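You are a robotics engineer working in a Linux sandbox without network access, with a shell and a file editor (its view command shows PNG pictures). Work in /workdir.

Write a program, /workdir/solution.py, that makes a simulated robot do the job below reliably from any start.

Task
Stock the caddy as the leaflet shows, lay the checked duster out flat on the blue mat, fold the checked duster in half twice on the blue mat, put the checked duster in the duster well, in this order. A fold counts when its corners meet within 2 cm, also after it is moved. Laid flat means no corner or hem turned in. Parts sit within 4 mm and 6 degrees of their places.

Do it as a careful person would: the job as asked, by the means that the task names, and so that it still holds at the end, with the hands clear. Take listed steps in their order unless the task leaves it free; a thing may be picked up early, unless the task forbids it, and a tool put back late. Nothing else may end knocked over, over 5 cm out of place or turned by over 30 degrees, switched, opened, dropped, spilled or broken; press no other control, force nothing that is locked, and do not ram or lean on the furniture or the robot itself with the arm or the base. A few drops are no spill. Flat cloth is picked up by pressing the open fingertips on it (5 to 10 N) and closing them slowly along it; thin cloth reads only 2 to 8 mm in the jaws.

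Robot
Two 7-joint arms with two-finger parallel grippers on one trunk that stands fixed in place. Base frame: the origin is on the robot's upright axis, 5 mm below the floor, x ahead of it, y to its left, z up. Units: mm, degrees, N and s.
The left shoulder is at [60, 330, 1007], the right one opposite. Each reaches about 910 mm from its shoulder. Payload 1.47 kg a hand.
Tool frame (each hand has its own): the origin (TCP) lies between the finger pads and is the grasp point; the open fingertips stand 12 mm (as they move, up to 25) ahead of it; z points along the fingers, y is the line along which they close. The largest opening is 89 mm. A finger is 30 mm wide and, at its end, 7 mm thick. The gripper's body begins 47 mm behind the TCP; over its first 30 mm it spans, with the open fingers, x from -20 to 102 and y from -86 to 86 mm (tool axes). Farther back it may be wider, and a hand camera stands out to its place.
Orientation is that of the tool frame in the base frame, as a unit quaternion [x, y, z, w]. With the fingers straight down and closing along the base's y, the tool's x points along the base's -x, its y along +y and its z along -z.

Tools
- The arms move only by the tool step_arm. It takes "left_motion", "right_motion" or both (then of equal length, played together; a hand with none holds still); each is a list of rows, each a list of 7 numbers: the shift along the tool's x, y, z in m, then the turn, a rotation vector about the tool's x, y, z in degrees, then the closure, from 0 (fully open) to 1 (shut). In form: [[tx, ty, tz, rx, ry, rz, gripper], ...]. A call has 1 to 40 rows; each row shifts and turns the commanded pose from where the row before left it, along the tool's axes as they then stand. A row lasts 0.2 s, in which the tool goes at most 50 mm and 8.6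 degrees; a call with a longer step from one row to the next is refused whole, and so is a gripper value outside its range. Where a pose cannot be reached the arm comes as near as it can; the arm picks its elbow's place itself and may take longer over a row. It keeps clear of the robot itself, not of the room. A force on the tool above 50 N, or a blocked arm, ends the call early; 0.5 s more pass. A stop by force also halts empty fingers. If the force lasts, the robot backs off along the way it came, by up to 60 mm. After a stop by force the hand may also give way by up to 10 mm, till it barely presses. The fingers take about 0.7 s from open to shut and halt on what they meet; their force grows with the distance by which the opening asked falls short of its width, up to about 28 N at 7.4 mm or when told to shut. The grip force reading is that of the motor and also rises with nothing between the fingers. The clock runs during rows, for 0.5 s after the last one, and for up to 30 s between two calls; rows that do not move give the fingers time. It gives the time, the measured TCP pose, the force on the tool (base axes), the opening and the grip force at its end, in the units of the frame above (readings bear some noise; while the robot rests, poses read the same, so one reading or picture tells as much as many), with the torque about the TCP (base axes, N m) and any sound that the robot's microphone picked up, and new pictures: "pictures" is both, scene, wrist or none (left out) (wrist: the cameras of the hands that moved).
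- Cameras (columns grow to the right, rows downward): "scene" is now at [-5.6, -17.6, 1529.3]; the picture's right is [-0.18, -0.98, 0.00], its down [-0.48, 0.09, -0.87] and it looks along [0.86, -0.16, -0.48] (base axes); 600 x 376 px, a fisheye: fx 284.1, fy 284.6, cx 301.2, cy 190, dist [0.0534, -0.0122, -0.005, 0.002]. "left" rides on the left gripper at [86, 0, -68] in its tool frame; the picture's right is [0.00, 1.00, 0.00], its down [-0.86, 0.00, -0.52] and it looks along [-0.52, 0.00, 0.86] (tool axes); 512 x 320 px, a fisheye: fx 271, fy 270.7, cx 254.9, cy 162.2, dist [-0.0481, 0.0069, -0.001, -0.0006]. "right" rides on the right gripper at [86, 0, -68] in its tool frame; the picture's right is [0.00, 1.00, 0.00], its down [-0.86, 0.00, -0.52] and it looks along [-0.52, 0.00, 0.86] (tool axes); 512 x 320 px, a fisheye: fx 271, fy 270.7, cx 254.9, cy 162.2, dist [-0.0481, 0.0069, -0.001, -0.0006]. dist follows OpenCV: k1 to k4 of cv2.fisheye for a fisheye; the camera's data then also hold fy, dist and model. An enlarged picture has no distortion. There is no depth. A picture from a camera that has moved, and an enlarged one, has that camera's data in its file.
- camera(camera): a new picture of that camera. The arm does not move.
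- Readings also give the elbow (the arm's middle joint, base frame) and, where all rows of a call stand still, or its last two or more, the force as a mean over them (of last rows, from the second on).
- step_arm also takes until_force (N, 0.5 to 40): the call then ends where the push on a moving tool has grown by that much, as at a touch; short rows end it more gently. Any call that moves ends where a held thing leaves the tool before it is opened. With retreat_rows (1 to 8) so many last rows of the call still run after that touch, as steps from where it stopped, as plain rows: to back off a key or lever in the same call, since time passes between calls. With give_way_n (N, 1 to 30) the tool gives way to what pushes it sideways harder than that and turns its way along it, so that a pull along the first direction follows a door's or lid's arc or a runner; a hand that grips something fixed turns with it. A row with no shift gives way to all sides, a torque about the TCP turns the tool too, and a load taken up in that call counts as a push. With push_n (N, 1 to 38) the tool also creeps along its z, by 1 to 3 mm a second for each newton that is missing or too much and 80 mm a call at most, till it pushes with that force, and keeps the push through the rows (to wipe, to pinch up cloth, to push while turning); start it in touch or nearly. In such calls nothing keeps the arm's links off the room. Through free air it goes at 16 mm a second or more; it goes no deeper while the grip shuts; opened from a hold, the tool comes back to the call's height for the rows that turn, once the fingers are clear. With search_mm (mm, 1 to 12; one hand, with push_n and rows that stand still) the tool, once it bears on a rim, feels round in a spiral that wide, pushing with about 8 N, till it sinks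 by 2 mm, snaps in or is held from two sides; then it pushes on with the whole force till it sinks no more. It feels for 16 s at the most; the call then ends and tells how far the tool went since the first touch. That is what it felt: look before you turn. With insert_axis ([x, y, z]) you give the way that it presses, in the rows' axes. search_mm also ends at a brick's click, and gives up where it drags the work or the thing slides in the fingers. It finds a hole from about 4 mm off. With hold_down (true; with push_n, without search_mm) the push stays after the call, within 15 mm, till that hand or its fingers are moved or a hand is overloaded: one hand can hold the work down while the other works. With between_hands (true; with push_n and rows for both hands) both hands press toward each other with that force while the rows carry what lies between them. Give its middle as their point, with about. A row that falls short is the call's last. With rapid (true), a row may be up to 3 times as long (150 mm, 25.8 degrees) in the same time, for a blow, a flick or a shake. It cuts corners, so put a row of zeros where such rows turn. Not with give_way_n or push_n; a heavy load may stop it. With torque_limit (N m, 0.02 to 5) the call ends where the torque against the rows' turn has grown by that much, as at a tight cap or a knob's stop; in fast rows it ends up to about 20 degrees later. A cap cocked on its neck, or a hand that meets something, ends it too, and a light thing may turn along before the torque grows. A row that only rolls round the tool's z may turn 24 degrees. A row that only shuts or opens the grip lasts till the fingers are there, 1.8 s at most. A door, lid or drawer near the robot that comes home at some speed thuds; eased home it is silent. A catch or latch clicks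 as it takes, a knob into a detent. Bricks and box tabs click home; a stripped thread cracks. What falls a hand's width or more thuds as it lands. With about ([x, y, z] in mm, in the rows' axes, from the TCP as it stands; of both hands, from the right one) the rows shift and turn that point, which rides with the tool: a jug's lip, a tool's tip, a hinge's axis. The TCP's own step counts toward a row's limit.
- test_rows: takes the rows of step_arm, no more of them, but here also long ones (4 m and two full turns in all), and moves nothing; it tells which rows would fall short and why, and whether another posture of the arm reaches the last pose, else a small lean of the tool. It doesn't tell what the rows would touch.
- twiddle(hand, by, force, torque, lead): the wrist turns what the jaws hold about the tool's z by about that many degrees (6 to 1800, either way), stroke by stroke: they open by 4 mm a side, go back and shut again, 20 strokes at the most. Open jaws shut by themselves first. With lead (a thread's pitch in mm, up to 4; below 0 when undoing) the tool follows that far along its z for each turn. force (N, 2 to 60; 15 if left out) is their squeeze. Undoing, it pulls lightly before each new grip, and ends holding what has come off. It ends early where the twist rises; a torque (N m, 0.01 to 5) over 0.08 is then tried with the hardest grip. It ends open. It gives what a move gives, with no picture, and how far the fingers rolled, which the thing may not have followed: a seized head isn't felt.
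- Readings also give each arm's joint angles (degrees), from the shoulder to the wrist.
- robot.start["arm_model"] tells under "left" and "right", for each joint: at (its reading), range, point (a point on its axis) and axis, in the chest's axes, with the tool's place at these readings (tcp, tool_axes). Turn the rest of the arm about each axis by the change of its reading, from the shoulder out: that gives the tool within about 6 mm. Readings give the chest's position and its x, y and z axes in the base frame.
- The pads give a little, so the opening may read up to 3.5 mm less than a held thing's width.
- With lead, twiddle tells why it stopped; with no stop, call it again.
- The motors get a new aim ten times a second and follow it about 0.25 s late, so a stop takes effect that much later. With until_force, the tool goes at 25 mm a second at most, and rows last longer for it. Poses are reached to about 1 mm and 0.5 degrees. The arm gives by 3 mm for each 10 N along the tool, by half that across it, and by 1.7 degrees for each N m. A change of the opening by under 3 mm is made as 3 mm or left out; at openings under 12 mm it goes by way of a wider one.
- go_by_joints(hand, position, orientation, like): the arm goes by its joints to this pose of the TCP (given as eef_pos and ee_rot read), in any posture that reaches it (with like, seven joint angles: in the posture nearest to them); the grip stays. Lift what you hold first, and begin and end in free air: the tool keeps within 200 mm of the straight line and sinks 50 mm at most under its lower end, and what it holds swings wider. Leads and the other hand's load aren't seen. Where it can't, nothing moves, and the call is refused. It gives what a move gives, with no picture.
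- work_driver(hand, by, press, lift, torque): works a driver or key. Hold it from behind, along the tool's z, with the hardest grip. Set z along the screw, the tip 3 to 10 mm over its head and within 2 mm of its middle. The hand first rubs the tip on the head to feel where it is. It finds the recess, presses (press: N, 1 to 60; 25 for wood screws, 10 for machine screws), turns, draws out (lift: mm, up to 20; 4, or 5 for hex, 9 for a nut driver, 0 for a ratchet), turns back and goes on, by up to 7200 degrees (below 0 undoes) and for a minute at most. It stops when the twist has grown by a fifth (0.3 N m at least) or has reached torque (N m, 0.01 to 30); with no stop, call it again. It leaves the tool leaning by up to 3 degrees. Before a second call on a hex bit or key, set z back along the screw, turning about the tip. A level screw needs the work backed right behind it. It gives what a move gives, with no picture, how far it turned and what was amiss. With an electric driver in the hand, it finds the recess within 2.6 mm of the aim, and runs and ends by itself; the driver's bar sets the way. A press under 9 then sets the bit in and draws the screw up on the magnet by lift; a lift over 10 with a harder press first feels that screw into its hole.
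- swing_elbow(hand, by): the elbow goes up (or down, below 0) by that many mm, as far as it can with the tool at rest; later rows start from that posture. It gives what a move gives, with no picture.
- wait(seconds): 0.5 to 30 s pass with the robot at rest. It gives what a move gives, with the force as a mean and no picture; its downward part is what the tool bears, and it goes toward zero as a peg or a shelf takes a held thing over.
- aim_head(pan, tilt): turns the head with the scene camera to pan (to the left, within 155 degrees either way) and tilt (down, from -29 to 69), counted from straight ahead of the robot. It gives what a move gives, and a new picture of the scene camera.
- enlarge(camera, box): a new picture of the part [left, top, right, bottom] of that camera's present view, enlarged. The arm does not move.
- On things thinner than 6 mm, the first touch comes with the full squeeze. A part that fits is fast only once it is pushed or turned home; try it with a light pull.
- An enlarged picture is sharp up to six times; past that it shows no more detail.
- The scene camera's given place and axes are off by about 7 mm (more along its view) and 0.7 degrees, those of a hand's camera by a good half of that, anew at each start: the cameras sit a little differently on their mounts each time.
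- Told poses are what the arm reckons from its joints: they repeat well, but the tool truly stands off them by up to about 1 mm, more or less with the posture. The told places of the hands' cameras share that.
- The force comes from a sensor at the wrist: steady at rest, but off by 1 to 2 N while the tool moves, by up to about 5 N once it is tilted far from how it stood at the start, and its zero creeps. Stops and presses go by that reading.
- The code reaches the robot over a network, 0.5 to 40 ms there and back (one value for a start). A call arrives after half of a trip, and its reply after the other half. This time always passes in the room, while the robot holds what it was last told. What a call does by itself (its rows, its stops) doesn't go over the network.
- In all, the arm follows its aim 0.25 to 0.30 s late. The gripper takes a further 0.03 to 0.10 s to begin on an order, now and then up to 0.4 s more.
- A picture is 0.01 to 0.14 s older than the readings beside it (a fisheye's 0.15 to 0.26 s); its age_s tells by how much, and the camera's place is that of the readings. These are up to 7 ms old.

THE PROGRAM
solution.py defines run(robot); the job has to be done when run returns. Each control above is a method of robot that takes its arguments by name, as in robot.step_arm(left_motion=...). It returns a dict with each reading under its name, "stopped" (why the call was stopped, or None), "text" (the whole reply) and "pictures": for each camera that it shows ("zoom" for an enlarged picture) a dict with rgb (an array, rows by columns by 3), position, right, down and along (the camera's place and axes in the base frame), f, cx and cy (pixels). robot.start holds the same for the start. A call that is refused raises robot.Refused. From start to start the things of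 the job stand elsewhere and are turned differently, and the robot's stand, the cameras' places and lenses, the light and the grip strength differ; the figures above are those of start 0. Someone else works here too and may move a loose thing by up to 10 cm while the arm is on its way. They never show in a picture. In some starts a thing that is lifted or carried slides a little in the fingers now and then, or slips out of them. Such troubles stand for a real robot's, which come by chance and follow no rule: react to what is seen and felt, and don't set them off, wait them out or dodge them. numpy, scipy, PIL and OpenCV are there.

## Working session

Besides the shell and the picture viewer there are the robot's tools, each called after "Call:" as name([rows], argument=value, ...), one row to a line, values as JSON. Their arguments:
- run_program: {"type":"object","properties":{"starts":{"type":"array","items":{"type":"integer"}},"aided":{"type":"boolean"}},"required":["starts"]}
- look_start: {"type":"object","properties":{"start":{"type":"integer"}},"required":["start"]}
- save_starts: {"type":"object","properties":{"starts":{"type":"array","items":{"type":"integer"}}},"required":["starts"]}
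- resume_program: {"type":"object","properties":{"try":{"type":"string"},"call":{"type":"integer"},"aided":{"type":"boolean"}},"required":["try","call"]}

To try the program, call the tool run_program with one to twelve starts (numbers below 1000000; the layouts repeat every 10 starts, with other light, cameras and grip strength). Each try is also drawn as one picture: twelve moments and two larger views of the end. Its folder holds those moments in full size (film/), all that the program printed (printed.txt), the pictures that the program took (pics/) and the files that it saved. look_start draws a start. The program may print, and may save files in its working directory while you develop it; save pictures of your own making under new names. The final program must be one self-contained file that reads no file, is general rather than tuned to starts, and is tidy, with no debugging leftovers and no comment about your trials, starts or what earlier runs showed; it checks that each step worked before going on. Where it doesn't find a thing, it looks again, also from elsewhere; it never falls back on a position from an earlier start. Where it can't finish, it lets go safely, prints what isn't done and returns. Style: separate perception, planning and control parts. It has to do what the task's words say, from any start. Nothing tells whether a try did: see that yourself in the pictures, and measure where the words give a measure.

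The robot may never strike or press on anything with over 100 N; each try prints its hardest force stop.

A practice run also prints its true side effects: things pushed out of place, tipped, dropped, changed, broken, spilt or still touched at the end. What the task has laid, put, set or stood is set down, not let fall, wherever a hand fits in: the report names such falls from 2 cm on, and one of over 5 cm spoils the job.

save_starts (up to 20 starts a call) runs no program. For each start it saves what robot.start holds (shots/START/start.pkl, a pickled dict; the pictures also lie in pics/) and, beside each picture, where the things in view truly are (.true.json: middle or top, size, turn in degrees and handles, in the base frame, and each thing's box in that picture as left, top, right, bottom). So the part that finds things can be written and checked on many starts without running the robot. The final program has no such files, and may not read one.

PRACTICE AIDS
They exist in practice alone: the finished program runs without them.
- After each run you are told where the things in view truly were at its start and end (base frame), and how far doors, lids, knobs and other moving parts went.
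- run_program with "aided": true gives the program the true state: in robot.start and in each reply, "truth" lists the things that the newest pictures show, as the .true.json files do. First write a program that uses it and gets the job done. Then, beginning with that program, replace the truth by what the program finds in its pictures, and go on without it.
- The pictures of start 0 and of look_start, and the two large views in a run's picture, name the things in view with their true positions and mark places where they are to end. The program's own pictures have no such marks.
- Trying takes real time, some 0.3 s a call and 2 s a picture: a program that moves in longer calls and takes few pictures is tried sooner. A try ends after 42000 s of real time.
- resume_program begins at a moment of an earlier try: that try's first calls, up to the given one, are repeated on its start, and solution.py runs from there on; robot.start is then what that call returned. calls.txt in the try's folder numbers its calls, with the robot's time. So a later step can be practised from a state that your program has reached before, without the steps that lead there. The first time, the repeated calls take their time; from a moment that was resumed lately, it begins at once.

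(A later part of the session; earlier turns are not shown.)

```bash
cd /workdir && cat src/p5_cloth.py src/p6_plan.py src/p75_clothplan.py
```

```text
# ======================================================================================
# Perception: the duster
# ======================================================================================

@dataclass
class Tip:
    """A pointed place of the duster's outline, and the direction from there into the cloth."""
    p: np.ndarray
    inward: np.ndarray


class Silhouette:
    """The duster as a view shows it on a level plane, drawn with one pixel per mm.

    It is looked for within half (x, y) of the frame's origin, where the ground is blue, green or grey.
    """

    def __init__(self, view, frame, half):
        self.view, self.frame, self.half = view, frame, np.asarray(half, float)
        self.rgb = view.plan(view.rgb, frame.shifted(2 * UP), self.half, 1.0)
        red, green, blue = cv2.split(cv2.GaussianBlur(self.rgb, (0, 0), 0.9))
        warm = (red - blue > 0.25 * (red + blue) + 3) & (red > 0.8 * green)
        warm = cv2.morphologyEx(warm.astype(np.uint8), cv2.MORPH_OPEN, np.ones((3, 3), np.uint8))
        contours = cv2.findContours(warm, cv2.RETR_EXTERNAL, cv2.CHAIN_APPROX_NONE)[0]
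        contour = max(contours, key=cv2.contourArea, default=np.zeros((1, 1, 2), np.int32))
        self.share = cv2.contourArea(contour) / DUSTER_SIZE ** 2
        self.mask = cv2.drawContours(np.zeros_like(warm), [contour], -1, 1, -1)
        self.outline = self.points_at(even_loop(contour[:, 0].astype(float)))
        self.middle = self.outline.mean(0)
        self.weave = weave_directions(green / (red + 1), self.mask)

    def points_at(self, pixels):
        return self.frame(np.insert(pixels[..., ::-1] - self.half, 2, 0, axis=-1))

    def pixels_at(self, points):
        return (self.frame.local(points)[..., :2] + self.half)[..., ::-1]

    def tip_at(self, index):
        ahead, behind = (self.outline[(index + s * np.arange(20, 45)) % len(self.outline)].mean(0) for s in (1, -1))
        point = self.outline[index]
        return Tip(point, unit(np.cross(UP, unit(ahead - point) - unit(behind - point))))

    def tips(self, arm=22):
        """The places where the outline turns outward by more than 30 degrees."""
        ahead, behind = (unit(np.roll(self.outline, -k, 0) - self.outline) for k in (arm, -arm))
        bend = np.degrees(np.arctan2(np.cross(-behind, ahead)[:, 2], np.sum(-behind * ahead, -1)))
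        peaks = np.flatnonzero((bend > 30) & (bend == ndimage.maximum_filter1d(bend, 2 * arm, mode="wrap")))
        return [self.tip_at(index) for index in peaks]

    def extreme(self, way):
        return self.tip_at((self.outline @ way).argmax())

    def refind(self, tip, reach=35):
        """The tip as this view shows it: the outline's outermost point near there, or None."""
        offset = self.outline - tip.p
        outward = -offset @ tip.inward - 0.3 * np.abs(offset @ np.cross(UP, tip.inward))
        best = np.where(norm(offset) < reach + 5, outward, -np.inf).argmax()
        return Tip(self.outline[best], tip.inward) if norm(offset[best]) < reach else None

    def corners(self):
        """The corners of the four-sided figure that fits the outline: near right, far right, far left, near left."""
        points = self.frame.local(self.outline)[:, :2].astype(np.float32)
        quad = cv2.boxPoints(cv2.minAreaRect(points))
        quad = quad[::-1] if cv2.contourArea(quad, oriented=True) < 0 else quad
        for _ in range(3):
            lines = [fit_side(points, a, b) for a, b in zip(quad, np.roll(quad, -1, 0))]
            crossings = np.cross(np.roll(lines, 1, 0), lines)
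            if np.abs(crossings[:, 2]).min() > 0.5:
                quad = crossings[:, :2] / crossings[:, 2:]
        quad = self.frame(np.insert(np.roll(quad, -quad.sum(1).argmin(), 0), 2, 0, axis=1))
        return [Tip(q, unit(unit(a - q) + unit(b - q))) for q, a, b in zip(quad, np.roll(quad, 1, 0), np.roll(quad, -1, 0))]

    def sides(self):
        """The lengths of the right, far, left and near side."""
        quad = np.array([corner.p for corner in self.corners])
        return norm(np.roll(quad, -1, 0) - quad)

    def gaps(self, points):
        """How far points lie from the outline."""
        return norm(np.asarray(points)[:, None] - self.outline[::2]).min(1)

    def raggedness(self):
        """The greatest distance from the four-sided figure to the outline."""
        quad = np.array([corner.p for corner in self.corners])
        return float(self.gaps(np.linspace(quad, np.roll(quad, -1, 0), 30).reshape(-1, 3)).max())

    def hem_likeness(self, a, b):
        """How well the stretch between two tips passes for a whole hem: that long, straight and along the checks."""
        length, line = norm(b.p - a.p), np.linspace(a.p, b.p, 60)
        inward = unit(np.cross(UP, b.p - a.p))
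        inward *= np.sign(inward @ (self.middle - a.p))
        weave = sample(self.weave, self.pixels_at(line[:, None] + np.arange(8, 50, 2)[:, None] * inward)).reshape(-1, 2)
        aligned = weave.sum(0) @ toward(4 * (heading(b.p - a.p) - self.frame.yaw))[:2] / (norm(weave).sum() + 1e-9)
        beyond = np.ptp(self.outline[(self.outline - a.p) @ inward < 60] @ unit(b.p - a.p)) - length
        return (min(length, DUSTER_SIZE) / 100 - max(length - DUSTER_SIZE - 25, 0) / 30 - beyond / 100
                + 0.5 * aligned + 0.5 * np.mean(self.gaps(line) < 12))


def even_loop(pixels):
    """A closed contour, smoothed and spaced by one pixel; it runs anticlockwise as seen from above."""
    smooth = ndimage.gaussian_filter1d(pixels, 1.5, axis=0, mode="wrap")
    if cv2.contourArea(smooth.astype(np.float32), oriented=True) > 0:
        smooth = smooth[::-1]
    closed = np.vstack([smooth, smooth[:1]])
    along = np.r_[0, np.cumsum(norm(np.diff(closed, axis=0)))]
    return np.stack([np.interp(np.arange(max(along[-1], 1)), along, values) for values in closed.T], -1)


def fit_side(points, a, b):
    """The line (in homogeneous form) through the points along the middle of the stretch from a to b."""
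    way = unit(b - a)
    along, across = (points - a) @ way / max(norm(b - a), 1), (points - a) @ [-way[1], way[0]]
    near = points[(np.abs(along - 0.5) < 0.36) & (np.abs(across) < 45)]
    dx, dy, x, y = cv2.fitLine(near, cv2.DIST_HUBER, 0, 0.01, 0.01).ravel() if len(near) > 10 else (*way, *a)
    return vec(-dy, dx, x * dy - y * dx)


def weave_directions(greenness, mask):
    """For each pixel a vector at four times the heading of the red lines there, as long as they are strong."""
    slope = ndimage.gaussian_filter(greenness, 1.5, order=(1, 0)) + 1j * ndimage.gaussian_filter(greenness, 1.5, order=(0, 1))
    fourfold = slope ** 4 / (np.abs(slope) ** 2 + 1e-12) * cv2.erode(mask, np.ones((11, 11), np.uint8))
    return np.dstack([fourfold.real, fourfold.imag]).astype(np.float32)


def leaflet_foot(view, mat):
    """How far back (x in its frame) the mat is free of the leaflet."""
    white = view.plan(view.likeness("white"), mat, MAT_SIZE / 2 - [0, 6], 1.0) > 0.5
    covered = ndimage.binary_opening(white, np.ones((5, 15))).any(1)
    return min([x for x in np.flatnonzero(covered) - MAT_SIZE[0] / 2 if x > 120], default=MAT_SIZE[0] / 2)


# ======================================================================================
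# Planning: what the arms can reach
# ======================================================================================

SHOULDERS = {"left": vec(60, 330, 1007), "right": vec(60, -330, 1007)}
FINGERS_DOWN = np.diag([1.0, -1.0, -1.0])


def leaning(lean):
    """The turn that leans downward fingers toward the level vector lean, by its length."""
    return turn([lean[1], -lean[0], 0])


def tool_pose(p, yaw=0.0, lean=(0, 0)):
    """A tool pose whose camera side points along yaw."""
    return Pose(p, leaning(lean) @ turn_z(yaw) @ FINGERS_DOWN)


def azimuth(hand, point):
    return heading(point - SHOULDERS[hand])


def tool_coordinates(hand, pose, roll=0.0):
    """Position, yaw and lean of a tool pose, with the yaw that needs the wrist's roll nearest to roll."""
    along = pose.R[:, 2]
    lean = np.degrees(np.arccos(np.clip(-along[2], -1, 1))) * unit(along[:2])
    middle = azimuth(hand, pose.p) + roll
    return np.r_[pose.p, middle + wrap(heading(leaning(-lean) @ pose.R[:, 0]) - middle), lean]


def wrist_roll(hand, pose):
    return tool_coordinates(hand, pose)[3] - azimuth(hand, pose.p)


def wrist_place(hand, pose):
    along = pose.R[:, 2]
    flange = pose.p - 247 * along
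    inward = SHOULDERS[hand] - flange
    return flange + 76 * unit(inward - (inward @ along) * along)


def spare_reach(hand, pose):
    """How much farther the arm could stretch at this tool pose; negative if it is out of reach."""
    return 640 - float(norm(wrist_place(hand, pose) - SHOULDERS[hand]))


def wrist_bend(hand, pose):
    """The angle from the tool up to the forearm; where it passes zero, the wrist flips over."""
    arm = wrist_place(hand, pose) - SHOULDERS[hand]
    span = norm(arm)
    forearm = np.arcsin(arm[2] / span) - np.arccos(min((351 ** 2 + span ** 2 - 298 ** 2) / (2 * 351 * span), 1))
    return float(np.degrees(forearm - np.arctan2(pose.R[2, 2], pose.R[:2, 2] @ unit(arm[:2])))) - 13


def reachable(hand, pose):
    return spare_reach(hand, pose) >= 0 and wrist_bend(hand, pose) >= 8 and abs(wrist_roll(hand, pose)) <= 145


def within_reach(hand, pose):
    """The pose, leaned away from the shoulder by as little as brings it within reach."""
    for lean in range(0, 80, 2):
        leaned = Pose(pose.p, leaning(lean * toward(azimuth(hand, pose.p))) @ pose.R)
        if spare_reach(hand, leaned) >= 0:
            break
    return leaned


PARKED = {"left": tool_pose([330, 620, 1100]), "right": tool_pose([330, -560, 1100])}
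CLEAR_OF_MAT = {"left": tool_pose([400, 350, 1080]), "right": PARKED["right"]}


class Relief:
    """The heights of the things on the table, as a map with a margin round each of them."""
    CORNER, CELL, SHAPE = vec(200, -800), 2.0, (520, 900)

    def __init__(self, level, boxes, margin=4):
        self.heights = np.full(self.SHAPE, level, np.float32)
        for corners in sorted((box.corners() for box in boxes), key=lambda c: c[:, 2].max()):
            cells = 16 * (corners[:, :2] - self.CORNER)[:, ::-1] / self.CELL
            cv2.fillConvexPoly(self.heights, cv2.convexHull(cells.astype(np.int32)), corners[:, 2].max(), shift=4)
        across = 2 * int(margin / self.CELL) + 1
        self.heights = cv2.dilate(self.heights, cv2.getStructuringElement(cv2.MORPH_ELLIPSE, (across, across)))

    def clearance(self, points):
        cells = np.clip(np.rint((points[:, :2] - self.CORNER) / self.CELL), 0, np.subtract(self.SHAPE, 1)).astype(int)
        return float((points[:, 2] - self.heights[cells[:, 0], cells[:, 1]]).min())

    def under_hand(self, pose, opening):
        """How far the hand could sink from this pose before it touches something."""
        return self.clearance(pose(hand_points(round(opening))))


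@dataclass
class Option:
    """A pose that a hand could take, and how much speaks against it."""
    hand: str
    pose: Pose
    cost: float

    def balls(self):
        """The hand and the forearm as balls (x, y, z, radius)."""
        wrist, shoulder = wrist_place(self.hand, self.pose), SHOULDERS[self.hand]
        elbow = (wrist + shoulder) / 2 + UP * np.sqrt(max(325 ** 2 - norm(wrist - shoulder) ** 2 / 4, 0))
        return np.vstack([np.column_stack([self.pose(HAND_BALLS[:, :3]), HAND_BALLS[:, 3]]),
                          np.insert(np.linspace(wrist, elbow, 6), 3, ARM_RADIUS, axis=1)])


def arm_gap(a, b, rise):
    """The least distance between two arms, with the first raised by rise."""
    return float((norm(a.balls[:, None, :3] + rise * UP - b.balls[:, :3]) - a.balls[:, None, 3] - b.balls[:, 3]).min())


def choose(options, rises=(0,)):
    """The cheapest choice of one option for each hand in which the arms keep clear of each other."""
    for choice in sorted(itertools.product(*options), key=lambda c: sum(option.cost for option in c)):
        if len(choice) == 1 or all(arm_gap(*choice, rise) > 20 for rise in rises):
            return {option.hand: option for option in choice}
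    raise Trouble("the hands cannot get there")


# ======================================================================================
# Planning: holding the duster
# ======================================================================================

PINCH_HOVER, PINCH_OVERHANG, RELEASE_OPENING = 70, 9, 16


@dataclass
class Pinch(Option):
    """A way to pinch the cloth at a tip. The fingers meet at point; the one on the side inward stands still."""
    tip: Tip
    point: np.ndarray
    inward: np.ndarray
    opening: float

    @property
    def yaw(self):
        return tool_coordinates(self.hand, self.pose)[3]

    def yaw_for(self, inward, point):
        """The yaw that turns the pinch's inward side this way at point, as far as the wrist rolls with ease."""
        ahead = azimuth(self.hand, point)
        return ahead + np.clip(wrap(self.yaw + heading(inward) - heading(self.inward) - ahead), -110, 110)


def pinch_options(hand, tip, depth, relief, goal=None):
    """The ways to gather so much cloth at a tip. goal is a tip that tells where it will go, turned which way."""
    options = []
    for skew, side in itertools.product(range(-45, 46, 15), (-90, 90)):
        inward, opening = turn_z(skew) @ tip.inward, depth + PINCH_OVERHANG
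        point, yaw = tip.p + 7 * tip.inward + (depth - 7) * inward, heading(inward) + side
        for tilt in range(-16, 53, 4):
            R = tool_pose(point, yaw, tilt * toward(yaw)).R
            pose = Pose(point - R @ [-13 * np.clip(R[2, 0] / 0.17, -1, 1), 0, fingertip_lead(0)], R)
            opened = pose.shifted(-opening / 2 * inward)
            if not (reachable(hand, pose) and reachable(hand, opened) and relief.under_hand(opened, opening) > -4):
                continue
            cost = skew ** 2 / 40 + abs(tilt) + 0.1 * abs(wrist_roll(hand, pose))
            pinch = Pinch(hand, pose, cost, tip, point, inward, opening)
            if goal:
                spin = pinch.yaw_for(goal.inward, goal.p) - pinch.yaw
                pinch.cost += 0.6 * abs(wrap(heading(goal.inward) - heading(inward)) - spin)
            options.append(pinch)
    return options


def holding_options(pinch, point, yaw, relief, before):
    """The tool poses that hold the pinched cloth at point, with no part of the fingertips below it."""
    held, options = pinch.pose.local(pinch.point), []
    fingers = np.vstack([box.corners() for box in hand_boxes(RELEASE_OPENING)[:2]])
    leans = [np.zeros(2), *(size * toward(way)[:2] for size in range(6, 67, 6) for way in range(0, 360, 20))]
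    for lean in leans:
        R = tool_pose(point, yaw, lean).R
        pose = Pose(at_height(point - R @ held, point[2] - (fingers @ R[2]).min()), R)
        if reachable(pinch.hand, pose) and relief.under_hand(pose, RELEASE_OPENING) > 0:
            options.append(Option(pinch.hand, pose, norm(lean) ** 2 + 0.5 * norm(lean - before) ** 2))
    return options


def plan_route(pinches, stations, relief):
    """Tool paths that take the pinched cloth through stations: for each hand a list of (point, yaw)."""
    paths = {hand: [pinch.pose] for hand, pinch in pinches.items()}
    for step in zip(*(stations[hand] for hand in pinches)):
        chosen = choose([holding_options(pinch, *station, relief, tool_coordinates(hand, paths[hand][-1])[4:])
                         for (hand, pinch), station in zip(pinches.items(), step)])
        for hand, option in chosen.items():
            paths[hand].append(option.pose)
    return {hand: path[1:] for hand, path in paths.items()}


def release_stations(point, yaw, outward):
    """After letting go, the trailing finger wipes the gathered tip out flat, and the hand rises."""
    return [(point + 8 * outward + 25 * UP, yaw), (point + 8 * outward + PINCH_HOVER * UP, yaw)]


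def fold_stations(pinch, target, thickness):
    """The way of a pinched corner over to the corner target, and the wipe that follows."""
    start, end = pinch.point, target.p + norm(pinch.point - pinch.tip.p) * target.inward + thickness * UP
    way, spin = unit(end - start), pinch.yaw_for(-target.inward, end) - pinch.yaw
    arc = ((start, 30, 50, 0.15), (start, 100, 95, 0.55), (end, -100, 90, 0.85), (end, -40, 40, 1), (end, -12, 18, 1),
           (end, 0, 0, 1))
    stations = [(origin + along * way + height * UP, pinch.yaw + share * spin) for origin, along, height, share in arc]
    return stations + release_stations(*stations[-1], -target.inward)
```

```bash
cd /workdir && cat src/p8_control.py src/p90_site.py src/p94_duster.py
```

```text
# ======================================================================================
# Control: arms and cameras
# ======================================================================================

ROW_TIME, ROWS_PER_CALL, ROW_TURN = 0.2, 40, 8.0


def closure_for(opening):
    return float(np.clip(1 - opening / MAX_OPENING, 0, 1))


class Arms:
    """Moves the hands through tool poses given in the base frame."""

    def __init__(self, robot):
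        self.robot, self.state = robot, dict(robot.start)
        self.closure = {hand: 1.0 if self.state[f"{hand}_grip_force"] > 5 else closure_for(self.opening(hand))
                        for hand in HANDS}
        self.aims = {}

    def pose(self, hand):
        return Pose(self.state[f"{hand}_eef_pos"], Rotation.from_quat(self.state[f"{hand}_ee_rot"]).as_matrix())

    def opening(self, hand):
        return float(self.state[f"{hand}_opening"])

    def force(self, hand):
        return vec(*self.state[f"{hand}_ft_force"])

    def shape(self, hand):
        return [box.placed(self.pose(hand)) for box in hand_boxes(self.opening(hand))]

    def coordinates(self, hand):
        """Where the next rows begin: under a load that bends the arm, this is its last aim and not its reading."""
        roll = self.state[f"{hand}_joint angles"][6] * (1 if hand == "left" else -1)
        return tool_coordinates(hand, self.aims.pop(hand, self.pose(hand)), roll)

    def play(self, rows, **options):
        """Runs rows for one hand or both; gives the reason if they were stopped."""
        for first in range(0, max(map(len, rows.values())), ROWS_PER_CALL):
            motions = {f"{hand}_motion": np.array(r[first:first + ROWS_PER_CALL], float).tolist()
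                       for hand, r in rows.items()}
            self.state.update(self.robot.step_arm(**motions, **options))
            if self.state["stopped"]:
                if "as much as was asked" not in self.state["stopped"]: log("   STOPPED:", self.state["stopped"][:150], [self.force(h) for h in rows])  # DEV
                return self.state["stopped"]
        return None

    def rows_along(self, paths, speed):
        """Rows that lead the hands through their waypoints in step with each other."""
        knots = {hand: np.array([self.coordinates(hand), *(tool_coordinates(hand, pose) for pose in path)])
                 for hand, path in paths.items()}
        legs = np.array([np.diff(k, axis=0) for k in knots.values()])
        lengths = np.maximum(norm(legs[..., :3]) / (speed * ROW_TIME),
                             (np.abs(legs[..., 3]) + norm(legs[..., 4:])) / ROW_TURN).max(0)
        times = np.r_[0, np.cumsum(lengths + 1e-6)]
        ticks = np.linspace(0, times[-1], int(np.ceil(times[-1])) + 1)
        rows = {}
        for hand, knot in knots.items():
            poses = [tool_pose(c[:3], c[3], c[4:]) for c in np.array([np.interp(ticks, times, k) for k in knot.T]).T]
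            steps = [a.inverse() * b for a, b in zip(poses, poses[1:])]
            rows[hand] = [[*s.p / 1000, *Rotation.from_matrix(s.R).as_rotvec(degrees=True), self.closure[hand]]
                          for s in steps]
        return rows

    def still(self, hand, count):
        return [[0] * 6 + [self.closure[hand]]] * count

    def move(self, paths, speed=230, settle=2, loaded=False):
        """Moves through free air; each hand is given a pose or a list of them, and leans where it must."""
        paths = {hand: [within_reach(hand, pose) for pose in (path if isinstance(path, list) else [path])]
                 for hand, path in paths.items()}
        rows = self.rows_along(paths, speed)
        stopped = self.play({hand: r + self.still(hand, settle) for hand, r in rows.items()})
        if stopped:
            raise Trouble(f"a move was {stopped}")
        for hand, path in paths.items():
            miss, twist = norm(self.pose(hand).p - path[-1].p), angle_between(self.pose(hand).R, path[-1].R)
            if miss > 3 + 9 * loaded or twist > 1.5 + loaded: log("   off", hand, tool_coordinates(hand, path[-1]), miss, twist, spare_reach(hand, path[-1]), self.state[f"{hand}_joint angles"], [l for l in self.state["text"].split("\n") if not l.startswith(("left_", "right_", "time", "chest", "head")) and "allow a turn" not in l][:2])  # DEV
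            if miss > 25 or twist > 8:
                raise Trouble(f"the {hand} hand fell short of its aim")
            if loaded:
                self.aims[hand] = path[-1]

    def touch(self, hand, pose, force, speed=25):
        """Moves slowly toward pose until the hand meets this force; tells whether it did."""
        return bool(self.play(self.rows_along({hand: [pose]}, speed), until_force=force))

    def grip(self, openings, rows=1):
        """Sets the openings of the hands, spread over so many rows."""
        ramps = {hand: np.linspace(self.closure[hand], closure_for(width), rows + 1)[1:]
                 for hand, width in openings.items()}
        self.closure.update({hand: ramp[-1] for hand, ramp in ramps.items()})
        return self.play({hand: [[0] * 6 + [c] for c in ramp] for hand, ramp in ramps.items()})

    def press_and_shut(self, hand, force, shift):
        """Presses the fingertips straight down and closes them slowly, while the hand moves by shift."""
        rows, R = int(self.opening(hand) / 3.3), self.pose(hand).R
        pressing = self.still(hand, 4)
        closing = [[*R.T @ shift / rows / 1000, 0, 0, 0, c] for c in np.linspace(self.closure[hand], 1, rows + 1)[1:]]
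        self.closure[hand] = 1.0
        return self.play({hand: pressing + closing + self.still(hand, 2)}, push_n=force, insert_axis=(-R[2]).tolist())


class Cameras:
    """Takes enlarged pictures and keeps what is known of each camera's mounting error and colour cast."""

    def __init__(self, robot, arms):
        self.robot, self.arms = robot, arms
        self.mounts = {name: np.zeros(6) for name in ("scene", *HANDS)}
        self.whites, self.lenses, self.places = {}, {}, {}
        for hand in HANDS:
            picture = robot.start["pictures"].get(hand) or robot.camera(camera=hand)["pictures"][hand]
            self.lenses[hand], self.places[hand] = picture, arms.pose(hand).inverse() * told_pose(picture)

    def aim_head(self, pan, tilt):
        self.lenses["scene"] = self.robot.aim_head(pan=pan, tilt=tilt)["pictures"]["scene"]
        self.places["scene"] = told_pose(self.lenses["scene"])

    def look(self, name, target, radius):
        """An enlarged view of what lies within radius of target."""
        lens = self.lenses[name]
        local = (self.arms.pose(name) * self.places[name] if name in HANDS else self.places[name]).local(target)
        size = vec(*lens["rgb"].shape[1::-1])
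        half = np.clip(lens["f"] * np.arctan2(radius, norm(local)), size[0] / 12, size[1] / 2)
        middle = np.clip(fisheye_pixel(lens, local), half, size - half)
        box = [int(round(v)) for v in (*(middle - half), *(middle + half))]
        picture = self.robot.enlarge(camera=name, box=box)["pictures"]["zoom"]
        view = View(picture, self.mounts[name], screens=[box for hand in HANDS for box in self.arms.shape(hand)])
        view.balance(self.whites.setdefault(name, white_point(view)))
        keep_view(name, picture, view, self)  # DEV
        return view


# ======================================================================================
# The job: finding the workplace
# ======================================================================================

WORK_AHEAD = vec(700, 150, 755)


class Site:
    """The robot with its workplace: where the caddy and the mat are, and how the cameras sit."""

    def __init__(self, robot):
        self.arms = Arms(robot)
        self.cameras = Cameras(robot, self.arms)
        self.caddy = self.mat = None
        self.parts = {}

    def obstacles(self, without=None):
        """The boxes of the caddy, its board and the parts as last seen."""
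        return ([box.placed(self.caddy) for box in (*CADDY, BOARD, STAND, *CLEATS)]
                + [part.box(self.parts[part.name]) for part in PARTS if part.name in self.parts and part is not without])

    def relief(self, more=(), without=None):
        return Relief(self.mat.p[2], [*self.obstacles(without), *more])

    def survey(self):
        self.arms.move(PARKED)
        for pan, tilt in ((8, 48), (25, 44), (-12, 44)):
            self.cameras.aim_head(pan, tilt)
            view = self.cameras.look("scene", turn_z(pan - 8) @ WORK_AHEAD, 650)
            around, yaws = Pose(WORK_AHEAD), range(-20, 21, 2)
            self.caddy = match_model(view, CADDY_MODEL, around, (400, 800), (0,), yaws)
            self.mat = match_model(view, MAT_MODEL, around.shifted(TABLE_LEVEL * UP), (400, 900), (0,), yaws)
            if self.calibrate_hands() and self.calibrate_head():
                return
        raise Trouble("the caddy and the mat were not found")

    def calibrate_hands(self):
        """The left camera looks at the caddy and the right one at the mat, each from four sides."""
        frames = {"left": self.caddy * Pose([0, 130, 0]), "right": self.mat * Pose([0, 0, 65])}
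        views = {hand: [] for hand in HANDS}
        for at, yaw, lean in (((-70, -30, 200), -80, (10, -12)), ((-180, 0, 210), 0, (58, 0)),
                              ((-70, 30, 200), 80, (10, 12)), ((-60, 0, 200), 0, (25, 0))):
            self.arms.move({hand: within_reach(hand, frames[hand] * tool_pose(at, yaw, lean)) for hand in HANDS},
                           settle=3)
            for hand in HANDS:
                views[hand].append(self.cameras.look(hand, frames[hand].p, 300))
        supports = self.fit_hands(views)
        log("hands", supports, self.cameras.mounts, off_truth(self.caddy, "duster well"), off_truth(self.mat, "blue mat"))  # DEV
        self.arms.move(PARKED)
        return min(supports) > 0.55

    def fit_hands(self, views):
        mounts = self.cameras.mounts
        mounts["left"], self.caddy, first = calibrate(views["left"], CADDY_MODEL, self.caddy, 24)
        level = Pose([*self.mat.p[:2], self.caddy.p[2] + TABLE_LEVEL], self.mat.R)
        mounts["right"], self.mat, second = calibrate(views["right"], MAT_MODEL, level, 0)
        return first, second

    def calibrate_head(self):
        """Finds the head camera's mounting error from the caddy and the mat, whose places are known by now."""
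        views = [self.cameras.look("scene", self.caddy([0, 70, 0]), 270), self.cameras.look("scene", self.mat.p, 320)]
        self.cameras.mounts["scene"], support = fit_mount(views, (CADDY_MODEL, MAT_MODEL), (self.caddy, self.mat))
        log("head", support, self.cameras.mounts["scene"])  # DEV
        return support > 0.55


# ======================================================================================
# The job: the duster
# ======================================================================================

TIP_DEPTH, DEEP_DEPTH = 21, 34


class Duster:
    """Spreads the duster, folds it and stows it."""

    def __init__(self, site):
        self.site, self.arms, self.mat = site, site.arms, site.mat
        self.ahead, self.left = site.mat.R[:, 0], site.mat.R[:, 1]
        foot = leaflet_foot(self.look().view, self.mat)
        self.relief = site.relief([box.placed(self.mat) for box in leaflet_boxes(foot)])
        # Where its far left corner is to lie (in the mat's frame): as nearly between the arms as the mat allows.
        self.far_hem = min(112, foot - 40)
        self.left_hem = float(np.clip(-self.mat([110, 0, 0])[1], 65, 222))
        log("foot", foot, self.far_hem, self.left_hem)  # DEV

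    def outline_in(self, view):
        return Silhouette(view, self.mat * Pose([-6, -4, 0]), MAT_SIZE / 2 + [7, 10])

    def look(self, hands=HANDS):
        """The duster on the mat, seen from the head with these hands out of the way."""
        self.arms.move({hand: CLEAR_OF_MAT[hand] for hand in hands})
        DEV["tag"] = "s"  # DEV
        sheet = self.outline_in(self.site.cameras.look("scene", self.mat.p, 300))
        log_cloth(self, sheet)  # DEV
        return sheet

    def plan_pinches(self, tips, depth, goals):
        return choose([pinch_options(hand, tip, depth, self.relief, goals.get(hand)) for hand, tip in tips.items()],
                      rises=(0, -PINCH_HOVER))

    def take(self, pinches):
        """Brings the hands over their tips and pinches one after the other."""
        for hand, pinch in pinches.items():
            self.arms.closure[hand] = closure_for(pinch.opening)
        self.arms.move({hand: [pinch.pose.shifted(rise * UP) for rise in (190, PINCH_HOVER)]
                        for hand, pinch in pinches.items()}, settle=3)
        for pinch in pinches.values():
            self.pinch(pinch)

    def pinch(self, pinch):
        """Finds the tip with the hand's camera and gathers it; if the jaws stay empty, it reaches farther in."""
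        arms, hand = self.arms, pinch.hand
        for deeper in (0, 6, 14):
            DEV["tag"] = "hover"  # DEV
            tip = self.outline_in(self.site.cameras.look(hand, pinch.tip.p, 100)).refind(pinch.tip)
            if tip is None:
                raise Trouble("the duster has been moved")
            opening = pinch.opening + deeper
            shut = pinch.pose.shifted(tip.p - pinch.tip.p + deeper * pinch.inward)
            opened = shut.shifted(-opening / 2 * pinch.inward)
            arms.closure[hand] = closure_for(opening)
            arms.move({hand: [opened.shifted(35 * UP), opened.shifted(8 * UP)]}, speed=90, settle=1)
            arms.touch(hand, arms.pose(hand).shifted(-20 * UP), 3, speed=12)
            arms.press_and_shut(hand, 7, opening / 2 * pinch.inward)
            arms.play(arms.rows_along({hand: [arms.pose(hand).shifted(16 * UP)]}, 60))
            log("pinch", hand, DEV["n"], self.mat.local(tip.p)[:2], "refind", (tip.p - pinch.tip.p)[:2], tool_coordinates(hand, shut)[3:].round(), opening, "op", arms.opening(hand))  # DEV
            if arms.opening(hand) > 1.25:
                return
            arms.move({hand: shut.shifted(6 * UP)}, speed=60)
            arms.grip({hand: opening})
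            arms.move({hand: pinch.pose.shifted(PINCH_HOVER * UP)}, speed=120, settle=3)
        raise Trouble("the duster could not be pinched")

    def lay_down(self, paths, speed):
        """Follows the paths, lets go before their last two poses, and follows those."""
        self.arms.move({hand: path[:-2] for hand, path in paths.items()}, speed=speed, loaded=True)
        log_truth(self, "down")  # DEV
        self.arms.grip({hand: RELEASE_OPENING for hand in paths})
        self.arms.move({hand: path[-2] for hand, path in paths.items()}, speed=50)
        self.arms.move({hand: path[-1] for hand, path in paths.items()}, speed=120, settle=0)
        for hand, path in paths.items(): DEV["tag"] = "after"; self.arms.move({hand: path[-1]}); self.site.cameras.look(hand, path[-3]([0, 0, 30]), 90)  # DEV
        self.arms.move({hand: path[-1].shifted(110 * UP) for hand, path in paths.items()}, settle=0)

    # ---- Spreading

    def draw_out(self, tip):
        """Lifts the heap by a tip and trails it across the mat; the left hand then takes the trailing end."""
        pinches = self.plan_pinches({"right": tip}, DEEP_DEPTH, {})
        self.take(pinches)
        yaw = pinches["right"].yaw
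        stations = [(pinches["right"].point + 180 * UP, yaw),
                    *((self.mat([-70, y, z]), -30) for y, z in ((215, 400), (165, 350), (-40, 150), (-110, 85)))]
        path = plan_route(pinches, {"right": stations}, self.relief)["right"]
        self.arms.move({"right": path[:2]}, speed=180, settle=4)
        self.arms.move({"right": path[2:]}, speed=140)
        tail = self.look(["left"]).extreme(self.left)
        left = choose([pinch_options("left", tail, DEEP_DEPTH, self.relief), [Option("right", path[-1], 0)]],
                      rises=(0, PINCH_HOVER, 190))["left"]
        self.take({"left": left})
        return {"left": left, **pinches}

    def take_hem(self, sheet):
        """Pinches the two tips that most likely are the ends of a hem; gives the pinches and how each is to be turned."""
        plans = []
        pairs = sorted(((sheet.hem_likeness(*pair), pair) for pair in itertools.combinations(sheet.tips(), 2)),
                       key=lambda scored: -scored[0])
        for likeness, pair in pairs[:4]:
            for tips in (dict(zip(HANDS, pair)), dict(zip(HANDS, pair[::-1]))):
                line = tips["left"].p - tips["right"].p
                if unit(line) @ self.left < -0.3:
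                    continue
                face = np.sign(np.cross(line, sheet.middle - tips["right"].p)[2])
                goals = {hand: Tip(self.mat([self.far_hem, y, 0]), face * unit(-self.ahead + side * self.left))
                         for hand, y, side in (("left", self.left_hem, -1), ("right", self.left_hem - DUSTER_SIZE, 1))}
                try:
                    pinches = self.plan_pinches(tips, TIP_DEPTH + 4 if sheet.share > 0.8 else DEEP_DEPTH, goals)
                except Trouble:
                    continue
                cost = sum(pinch.cost for pinch in pinches.values()) / 500 - 0.1 * unit(line) @ self.left
                plans.append((likeness - cost, pinches, goals))
                log("   pair", [self.mat.local(t.p)[:2].round() for t in tips.values()], likeness, cost)  # DEV
        if not plans:
            raise Trouble("no hem of the duster is within reach")
        _, pinches, goals = max(plans, key=lambda plan: plan[0])
        self.take(pinches)
        return pinches, {hand: pinches[hand].yaw_for(goal.inward, goal.p) for hand, goal in goals.items()}

    def stretch(self, pinches, yaws):
        """Lifts the cloth and draws the hands apart until it is taut; gives the width between them."""
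        held = {hand: self.arms.pose(hand)(pinch.pose.local(pinch.point)) for hand, pinch in pinches.items()}
        slack = np.clip(norm(held["left"] - held["right"]), 130, 215)
        stations = {}
        for hand, y in (("left", 185), ("right", 185 - slack)):
            low, high = at_height(held[hand], self.mat.p[2] + 110), self.mat([-80, y, 310])
            yaw = tool_coordinates(hand, self.arms.pose(hand))[3]
            stations[hand] = [(low + share * (high - low), yaw + share * (yaws[hand] - yaw)) for share in (0.1, 0.5, 1)]
        paths = plan_route(pinches, stations, self.relief)
        self.arms.move(paths, speed=160, loaded=True)
        self.arms.touch("right", paths["right"][-1].shifted((slack - 420) * self.left), 3.5)
        width = norm(self.arms.pose("left")([0, 0, 25]) - self.arms.pose("right")([0, 0, 25]))
        log("width", width, self.arms.force("right"), [self.arms.opening(h) for h in HANDS]); log_truth(self, "taut")  # DEV
        if min(map(self.arms.opening, HANDS)) < 0.5:
            raise Trouble("the duster slipped out of the fingers")
        return width

    def lay_out(self, pinches, yaws, width):
        """Lets the cloth hang in front of the table and draws it over the edge onto the mat."""
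        inset = norm(pinches["left"].point - pinches["left"].tip.p) / np.sqrt(2)
        end = self.far_hem - inset - np.interp(width, (290, 380), (0, 25))
        left = min(max(self.left_hem - inset, width - 205), 215)
        stations = {}
        for hand, offset, side in (("left", 0, 1), ("right", 5 - width, -1)):
            line = [(self.mat([x, min(left, y) + offset, z]), yaws[hand]) for x, y, z in
                    ((-250, 180, 295), (-250, 180, 200), (-150, 190, 90), (end - 40, 215, 22), (end, 215, 4))]
            stations[hand] = line + release_stations(*line[-1], unit(self.ahead + side * self.left))
        self.lay_down(plan_route(pinches, stations, self.relief), 140)

    def spread_once(self, sheet):
        if sheet.share < 0.42:
            pinches, yaws = self.draw_out(sheet.extreme(-self.ahead)), {"left": -45, "right": 45}
        else:
            pinches, yaws = self.take_hem(sheet)
        self.lay_out(pinches, yaws, self.stretch(pinches, yaws))

    # ---- Folding

    def fold(self, sheet, moves, depth, thickness):
        """Each hand takes a corner over to another one; moves gives their numbers."""
        corners = [sheet.refind(corner) or corner for corner in sheet.corners]
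        goals = {hand: Tip(corners[to].p, -corners[to].inward) for hand, (_, to) in moves.items()}
        pinches = self.plan_pinches({hand: corners[source] for hand, (source, _) in moves.items()}, depth, goals)
        stations = {hand: fold_stations(pinches[hand], corners[to], thickness) for hand, (_, to) in moves.items()}
        paths = plan_route(pinches, stations, self.relief)
        self.take(pinches)
        self.lay_down(paths, 90)

    def stow(self, sheet):
        """The left hand takes the folded duster by its four corners and trails it into the well."""
        stack, caddy = sheet.refind(sheet.corners[3]) or sheet.corners[3], self.site.caddy
        way = caddy.R @ unit([-1, 1, 0])
        pinches = self.plan_pinches({"left": stack}, DEEP_DEPTH, {"left": Tip(caddy.p, -way)})
        pinch = pinches["left"]
        yaw = pinch.yaw_for(-way, caddy.p)
        stations = [(pinch.point + 30 * stack.inward + 90 * UP, pinch.yaw), (pinch.point + 100 * stack.inward + 250 * UP, yaw),
                    *((caddy.p + along * way + z * UP, yaw) for along, z in ((-95, 235), (-95, 175), (40, 35), (62, 8)))]
        paths = plan_route(pinches, {"left": stations + release_stations(*stations[-1], way)}, self.relief)
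        self.take(pinches)
        self.lay_down(paths, 110)
```

```bash
cd /workdir && cat src/dev.py build.sh exp/cq.py exp/e8.py exp/mini.py tmp/v.py lib.py show.py; ls exp tmp runs | head -150
```

```text
# ---------------- DEV ONLY ----------------
import pickle, builtins, time, traceback, os
np.set_printoptions(precision=1, suppress=True, linewidth=200)
DEV = dict(truth={}, time=0.0, calls=0, n=0, log=None, all=[])
def _f(a):
    if isinstance(a, (float, np.floating)): return f"{a:.2f}"
    if isinstance(a, Pose): return f"<{a.p} yaw {a.yaw:.1f} z {a.R[:,2].round(2).tolist()}>"
    if isinstance(a, (list, tuple)): return "[" + " ".join(_f(x) for x in a) + "]"
    if isinstance(a, dict): return "{" + " ".join(f"{k}:{_f(x)}" for k, x in a.items()) + "}"
    return str(a)
def log(*a):
    if DEV["log"] is None: return builtins.print(*map(_f, a)) if DEV.get("echo") else None
    builtins.print(f"c{DEV['calls']} t{DEV['time']:.0f}", *map(_f, a), file=DEV["log"], flush=True)
class Spy:
    def __init__(self, robot):
        self.robot, self.start, self.Refused = robot, robot.start, robot.Refused
        DEV["log"] = open("log.txt", "w"); self.note(robot.start)
    def note(self, r):
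        DEV["time"] = r.get("time", DEV["time"])
        if r.get("pictures") and r.get("truth"):
            DEV["all"] = r["truth"]
            for t in r["truth"]: DEV["truth"][t["name"]] = t
    def __getattr__(self, name):
        def call(**kw):
            r = getattr(self.robot, name)(**kw); DEV["calls"] += 1; self.note(r); return r
        return call
def keep_view(name, picture, view, cams):
    DEV["n"] += 1; view.number = DEV["n"]
    site = DEV.get("site")
    fr = {k: (f.p, f.R) for k, f in (("caddy", site.caddy), ("mat", site.mat)) if f is not None} if site else {}
    pic = dict(picture); pic["rgb"] = cv2.imencode(".png", picture["rgb"])[1]
    pickle.dump(dict(name=name, picture=pic, mount=cams.mounts[name], white=cams.whites[name], truth=DEV["all"], call=DEV["calls"], tag=DEV.get("tag"),
                     hands={h: (cams.arms.pose(h).p, cams.arms.pose(h).R, cams.arms.opening(h)) for h in HANDS}, **fr), open(f"v{DEV['n']:03d}.pkl", "wb"))
def true_frame(name):
    t = DEV["truth"].get(name)
    return t and Pose(t["top"], turn_z(t["yaw"] + 90))
def off_truth(frame, name):
    t = true_frame(name)
    return None if t is None else np.r_[frame.p - t.p, wrap(frame.yaw - t.yaw)]
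def true_corners():
    t = DEV["truth"].get("checked duster")
    return None if t is None else np.array(t["own_corners"])
def guarded(main):
    def run(robot):
        try: main(Spy(robot))
        except Exception as e:
            log(traceback.format_exc()); builtins.print("EXC", repr(e)[:200])
    return run
def cloth_truth(mat):
    t = DEV["truth"].get("checked duster")
    return "" if t is None else str(mat.local(true_corners()).round().astype(int).tolist()).replace(" ", "") + f" open {t['lies_open']} top {int(t['top_z'] - mat.p[2])}"
def log_cloth(D, sheet):
    log("LOOK", sheet.view.number, f"share {sheet.share:.2f}", sheet.sides().round().astype(int), f"rag {sheet.raggedness():.0f}", "|", cloth_truth(D.mat))
def log_truth(D, tag):
    if not DEV["truth"]: return
    DEV["tag"] = tag; v = D.site.cameras.look("scene", D.mat.p if norm(D.arms.pose("left").p - D.site.caddy.p) > 150 else D.site.caddy.p, 300)
    log("  ", tag, v.number, cloth_truth(D.mat))
#!/bin/bash
# build.sh exp/NAME.py -> dev build with that run(); build.sh final -> stripped build
cd /workdir
if [ "$1" = final ]; then cat src/p[0-9]*.py | grep -v '# DEV' > solution.py
else cat src/p[0-9]*.py src/dev.py "$@" > solution.py; fi
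python3 -m py_compile solution.py && wc -l solution.py
def quick_site(robot, head=None):
    """truth-based site (dev)"""
    site = DEV["site"] = Site(robot); site.cameras.aim_head(8, 48)
    site.caddy, site.mat = true_frame("duster well"), true_frame("blue mat")
    site.arms.move({h: site.arms.pose(h).shifted(100 * UP) for h in HANDS}, speed=100)
    if head is None: site.arms.move(PARKED); site.calibrate_head()
    else: site.cameras.mounts["scene"] = vec(*head)
    return site
def pat(D, hand, p, inward):
    A = D.arms; pin = choose([pinch_options(hand, Tip(at_height(p, D.mat.p[2]), inward), 0, D.relief)])[hand]
    A.closure[hand] = 1
    A.move({hand: [pin.pose.shifted(190 * UP), pin.pose.shifted(70 * UP)]}); DEV["tag"] = "before"; D.site.cameras.look(hand, p, 50)
    A.move({hand: [pin.pose.shifted(32 * UP + 16 * inward), pin.pose.shifted(12 * UP - 4 * inward)]}, speed=50)
    A.touch(hand, pin.pose.shifted(-8 * UP - 4 * inward), 5, 12); log_truth(D, "pressed")
    A.play(A.rows_along({hand: [pin.pose.shifted(70 * UP)]}, 80)); A.move({hand: pin.pose.shifted(70 * UP)})
    DEV["tag"] = "patted"; D.site.cameras.look(hand, p, 50); log(cloth_truth(D.mat))
    A.move({hand: pin.pose.shifted(190 * UP)})
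def tidy(D, hand, tip, depth):
    pins = D.plan_pinches({hand: tip}, depth, {}); D.take(pins); A = D.arms; log_truth(D, "pinched")
    P = A.pose(hand); P = Pose(at_height(P.p, pins[hand].pose.p[2] + 4), P.R)
    D.lay_down({hand: [P, P.shifted(25 * UP), P.shifted(70 * UP)]}, 60)
def main(robot):
    site = quick_site(robot, (5.6, .4, 2.3, -.7, -.4, 0)); D = Duster(site)
    D.fold(D.look(), {"left": (0, 3), "right": (1, 2)}, TIP_DEPTH, 5)
    S = D.look(); pat(D, "right", true_corners()[2], S.corners[2].inward)
    S = D.look(); tidy(D, "left", S.refind(S.corners[3]), 27)
    D.fold(D.look(), {"left": (2, 3), "right": (1, 0)}, TIP_DEPTH + 6, 9)
    D.stow(D.look()); D.look(); DEV["tag"] = "well"; site.cameras.look("scene", site.caddy.p, 150); log(cloth_truth(site.caddy))
run = guarded(main)
def raw_pinch(D, hand, pin, tip, shut_to=0, force=7, roll=0):
    A = D.arms; opening = pin.opening
    shut = pin.pose
    if roll:
        R = leaning(roll * pin.inward) @ shut.R; shut = Pose(pin.point - R @ shut.local(pin.point) + (opening / 2 + 8) * np.sin(np.radians(abs(roll))) * UP, R)
    opened = shut.shifted(-opening / 2 * pin.inward)
    A.closure[hand] = closure_for(opening)
    A.move({hand: [opened.shifted(150 * UP), opened.shifted(40 * UP)]}, settle=0); A.move({hand: opened.shifted(10 * UP)}, speed=80, settle=1)
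    A.touch(hand, A.pose(hand).shifted(-20 * UP), 3, speed=12)
    if shut_to:
        R = A.pose(hand).R; n = int((opening - shut_to) / 3.3)
        rows = A.still(hand, 4) + [[*R.T @ pin.inward * (opening - shut_to) / 2 / n / 1000, 0, 0, 0, c] for c in np.linspace(A.closure[hand], closure_for(shut_to), n + 1)[1:]]
        A.closure[hand] = closure_for(shut_to); A.play({hand: rows + A.still(hand, 2)}, push_n=force, insert_axis=(-R[2]).tolist())
    else: A.press_and_shut(hand, force, opening / 2 * pin.inward)
    A.play(A.rows_along({hand: [A.pose(hand).shifted(16 * UP)]}, 60))
def mini(D, hand, k, depth, shut_to=0, spin=0, back=0, height=5):
    A = D.arms; K = true_corners(); d = unit(at_height(D.middle - K[k], 0)); tip = Tip(at_height(K[k], D.mat.p[2]), d)
    opts = pinch_options(hand, tip, depth, D.relief)
    pin = choose([opts])[hand]; raw_pinch(D, hand, pin, tip, shut_to); op = A.opening(hand)
    spin *= -np.sign(wrist_roll(hand, pin.pose)); held = pin.pose.local(pin.point); path = []
    for s, z, f in ((25, 40, .2), (80, 65, .6), (135, 40, 1), (158, max(18, height), 1), (170, height, 1)):
        R = tool_pose(pin.point, pin.yaw + f * spin, -f * back * d).R; path.append(Pose(pin.point + s * d + (z + back * .2) * UP - R @ held, R))
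    try: A.move({hand: path}, speed=90)
    except Trouble as e: log("lost")
    F = Pose(at_height(A.pose(hand)(held), D.mat.p[2]), turn_z(heading(d)))
    DEV["tag"] = None; D.site.cameras.look(hand, F.p, 60); before = F.local(true_corners()[k])
    A.grip({hand: 16}); A.move({hand: A.pose(hand).shifted(50 * UP)}, speed=80); A.closure[hand] = 0
    A.move({hand: tool_pose(F.p + 90 * UP, pin.yaw)})
    DEV["tag"] = f"{depth} {shut_to} {spin} {back} {height}"; D.site.cameras.look(hand, F.p, 50)
    log("MINI", hand, k, DEV["tag"], "op", op, "held", before, "after", F.local(true_corners()[k]))
    A.move({hand: CLEAR_OF_MAT[hand]}, settle=0)
def main(robot):
    site = quick_site(robot, (5.6, .4, 2.3, -.7, -.4, 0)); D = Duster(site); D.middle = true_corners().mean(0)
    for (hand, k), t in zip((("right", 1), ("left", 0), ("right", 2)), TESTS): mini(D, hand, k, **t)
run = guarded(main)
TESTS=[dict(depth=21,spin=170),dict(depth=21,shut_to=4),dict(depth=21,height=28)]
import glob,pickle,time,sys
for _f in sorted(glob.glob('/workdir/src/p[0-9]*.py'))+['/workdir/src/dev.py']: exec(compile(open(_f).read(),_f,'exec'))
from mont import mont
DEV['echo']=True
np.set_printoptions(precision=2,suppress=True,linewidth=170)
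def load(s): return pickle.load(open(f'/workdir/runs/008_start{s}/views.pkl','rb'))
def tr(S,n): return [t for t in S['truth'] if t['name']==n]
def lv(f,n=None):
    """load a kept view: returns View with .d (dict), .caddy, .mat"""
    if n is not None: f=f'/workdir/runs/{f}/v{n:03d}.pkl'
    d=pickle.load(open(f,'rb')); p=d['picture']; p['rgb']=cv2.imdecode(p['rgb'],1)
    v=View(p,d['mount'],d['white'],[b.placed(Pose(a,R)) for a,R,o in d['hands'].values() for b in hand_boxes(o)])
    v.d=d; v.caddy=Pose(*d['caddy']) if 'caddy' in d else None; v.mat=Pose(*d['mat']) if 'mat' in d else None; v.img=p['rgb']; v.file=f
    return v
def draw_rims(v,frame,rims,img=None,col=(255,0,255)):
    img=v.img.copy() if img is None else img
    for r in rims:
        for u in v.project(frame(r.points()[0])): cv2.circle(img,(int(u[0]*8),int(u[1]*8)),8,col,-1,cv2.LINE_AA,3)
    return img
def grey(a): return np.dstack([np.clip(a*255,0,255).astype(np.uint8)]*3)
def tf(v,name):
    t=[t for t in v.d['truth'] if t['name']==name]
    return Pose(t[0]['top'],turn_z(t[0]['yaw']+90)) if t else None
def tk(v):
    t=[t for t in v.d['truth'] if t['name']=='checked duster']
    return np.array(t[0]['own_corners']) if t else np.zeros((0,3))
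def draw_sil(S,K=(),lines=False,tips=None):
    im=grey(.4+S.lines*8) if lines else np.clip(S.rgb*200/max(1,np.percentile(S.rgb,98)),0,255).astype(np.uint8)
    px=lambda p:tuple(int(round(a)) for a in S.pixels_at(p))
    for t in S.tips() if tips is None else tips:
        for d in (t.onward,t.backward): cv2.line(im,px(t.p),px(t.p+30*d),(255,0,255),1,cv2.LINE_AA)
        cv2.putText(im,f'{t.trueness:.2f}',px(t.p-22*t.inward+[4,-16,0]),0,.5,(255,255,255),1)
    for k in K: cv2.circle(im,px(S.view.on_level(S.view.project(k),S.frame.p[2])),5,(0,255,0),1)
    return im[70:520,70:590]
"""show.py run_glob scale tags... : montage of kept views (rows = runs)"""
import sys,glob,pickle,cv2,numpy as np
from mont import mont
pat,scale,tags=sys.argv[1],float(sys.argv[2]),sys.argv[3:]
cols=None
if tags and tags[0].startswith('cols='): cols=int(tags.pop(0)[5:])
rows=[]
for r in sorted(glob.glob('/workdir/runs/'+pat)):
    row=[]
    for f in sorted(glob.glob(r+'/v[0-9]*.pkl')):
        d=pickle.load(open(f,'rb')); n=int(f[-7:-4])
        if (not tags and d['tag']) or d['tag'] in tags or str(n) in tags or any('-' in t and t[0].isdigit() and int(t.split('-')[0])<=n<=int(t.split('-')[1]) for t in tags):
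            im=cv2.imdecode(d['picture']['rgb'],1); im=cv2.resize(im,(int(600*scale),)*2,interpolation=cv2.INTER_AREA)
            im=np.clip(im*min(2.0,200/np.percentile(im,98)),0,255).astype(np.uint8)
            cv2.putText(im,f"{r.split('start')[-1]}:{n} {d['tag']}",(2,12),0,.42,(255,0,255),1); row.append(im)
    if row: rows.append(row)
if cols: mont(sum(rows,[]),'/workdir/tmp/a.png',cols)
else:
    n=max(map(len,rows)); mont(sum([r+[r[0]*0]*(n-len(r)) for r in rows],[]),'/workdir/tmp/a.png',n)
exp:
cl.py
cl2.py
cl3.py
cq.py
e1.py
e2.py
e3.py
e4.py
e5.py
e6.py
e7.py
e8.py
mini.py

runs:
002_start1
003_start0
004_start0
004_start4
004_start8
004_start9
005_start4
006_start4
007_start0
007_start1
007_start3
007_start5
007_start8
007_start9
008_start0
008_start1
008_start2
008_start3
008_start4
008_start5
008_start6
008_start7
008_start8
008_start9
009_start0
010_start10
010_start11
010_start12
010_start13
010_start14
010_start15
010_start16
010_start17
010_start18
010_start19
011_start3
011_start5
011_start6
011_start7
012_start6
013_start1
013_start3
013_start5
013_start6
014_start5
015_start5
016_start5
017_start5
018_start5
019_start5
020_start5
021_start5
022_start5
023_start5
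024_start5
025_start5
026_start5

tmp:
a.png
b.png
c.py
cal.pkl
cal10.pkl
cal2.pkl
cal3.pkl
g.py
lf.py
m.py
m2.py
m3.py
o.py
p.py
scenes.png
t.py
t2.py
v.py
```

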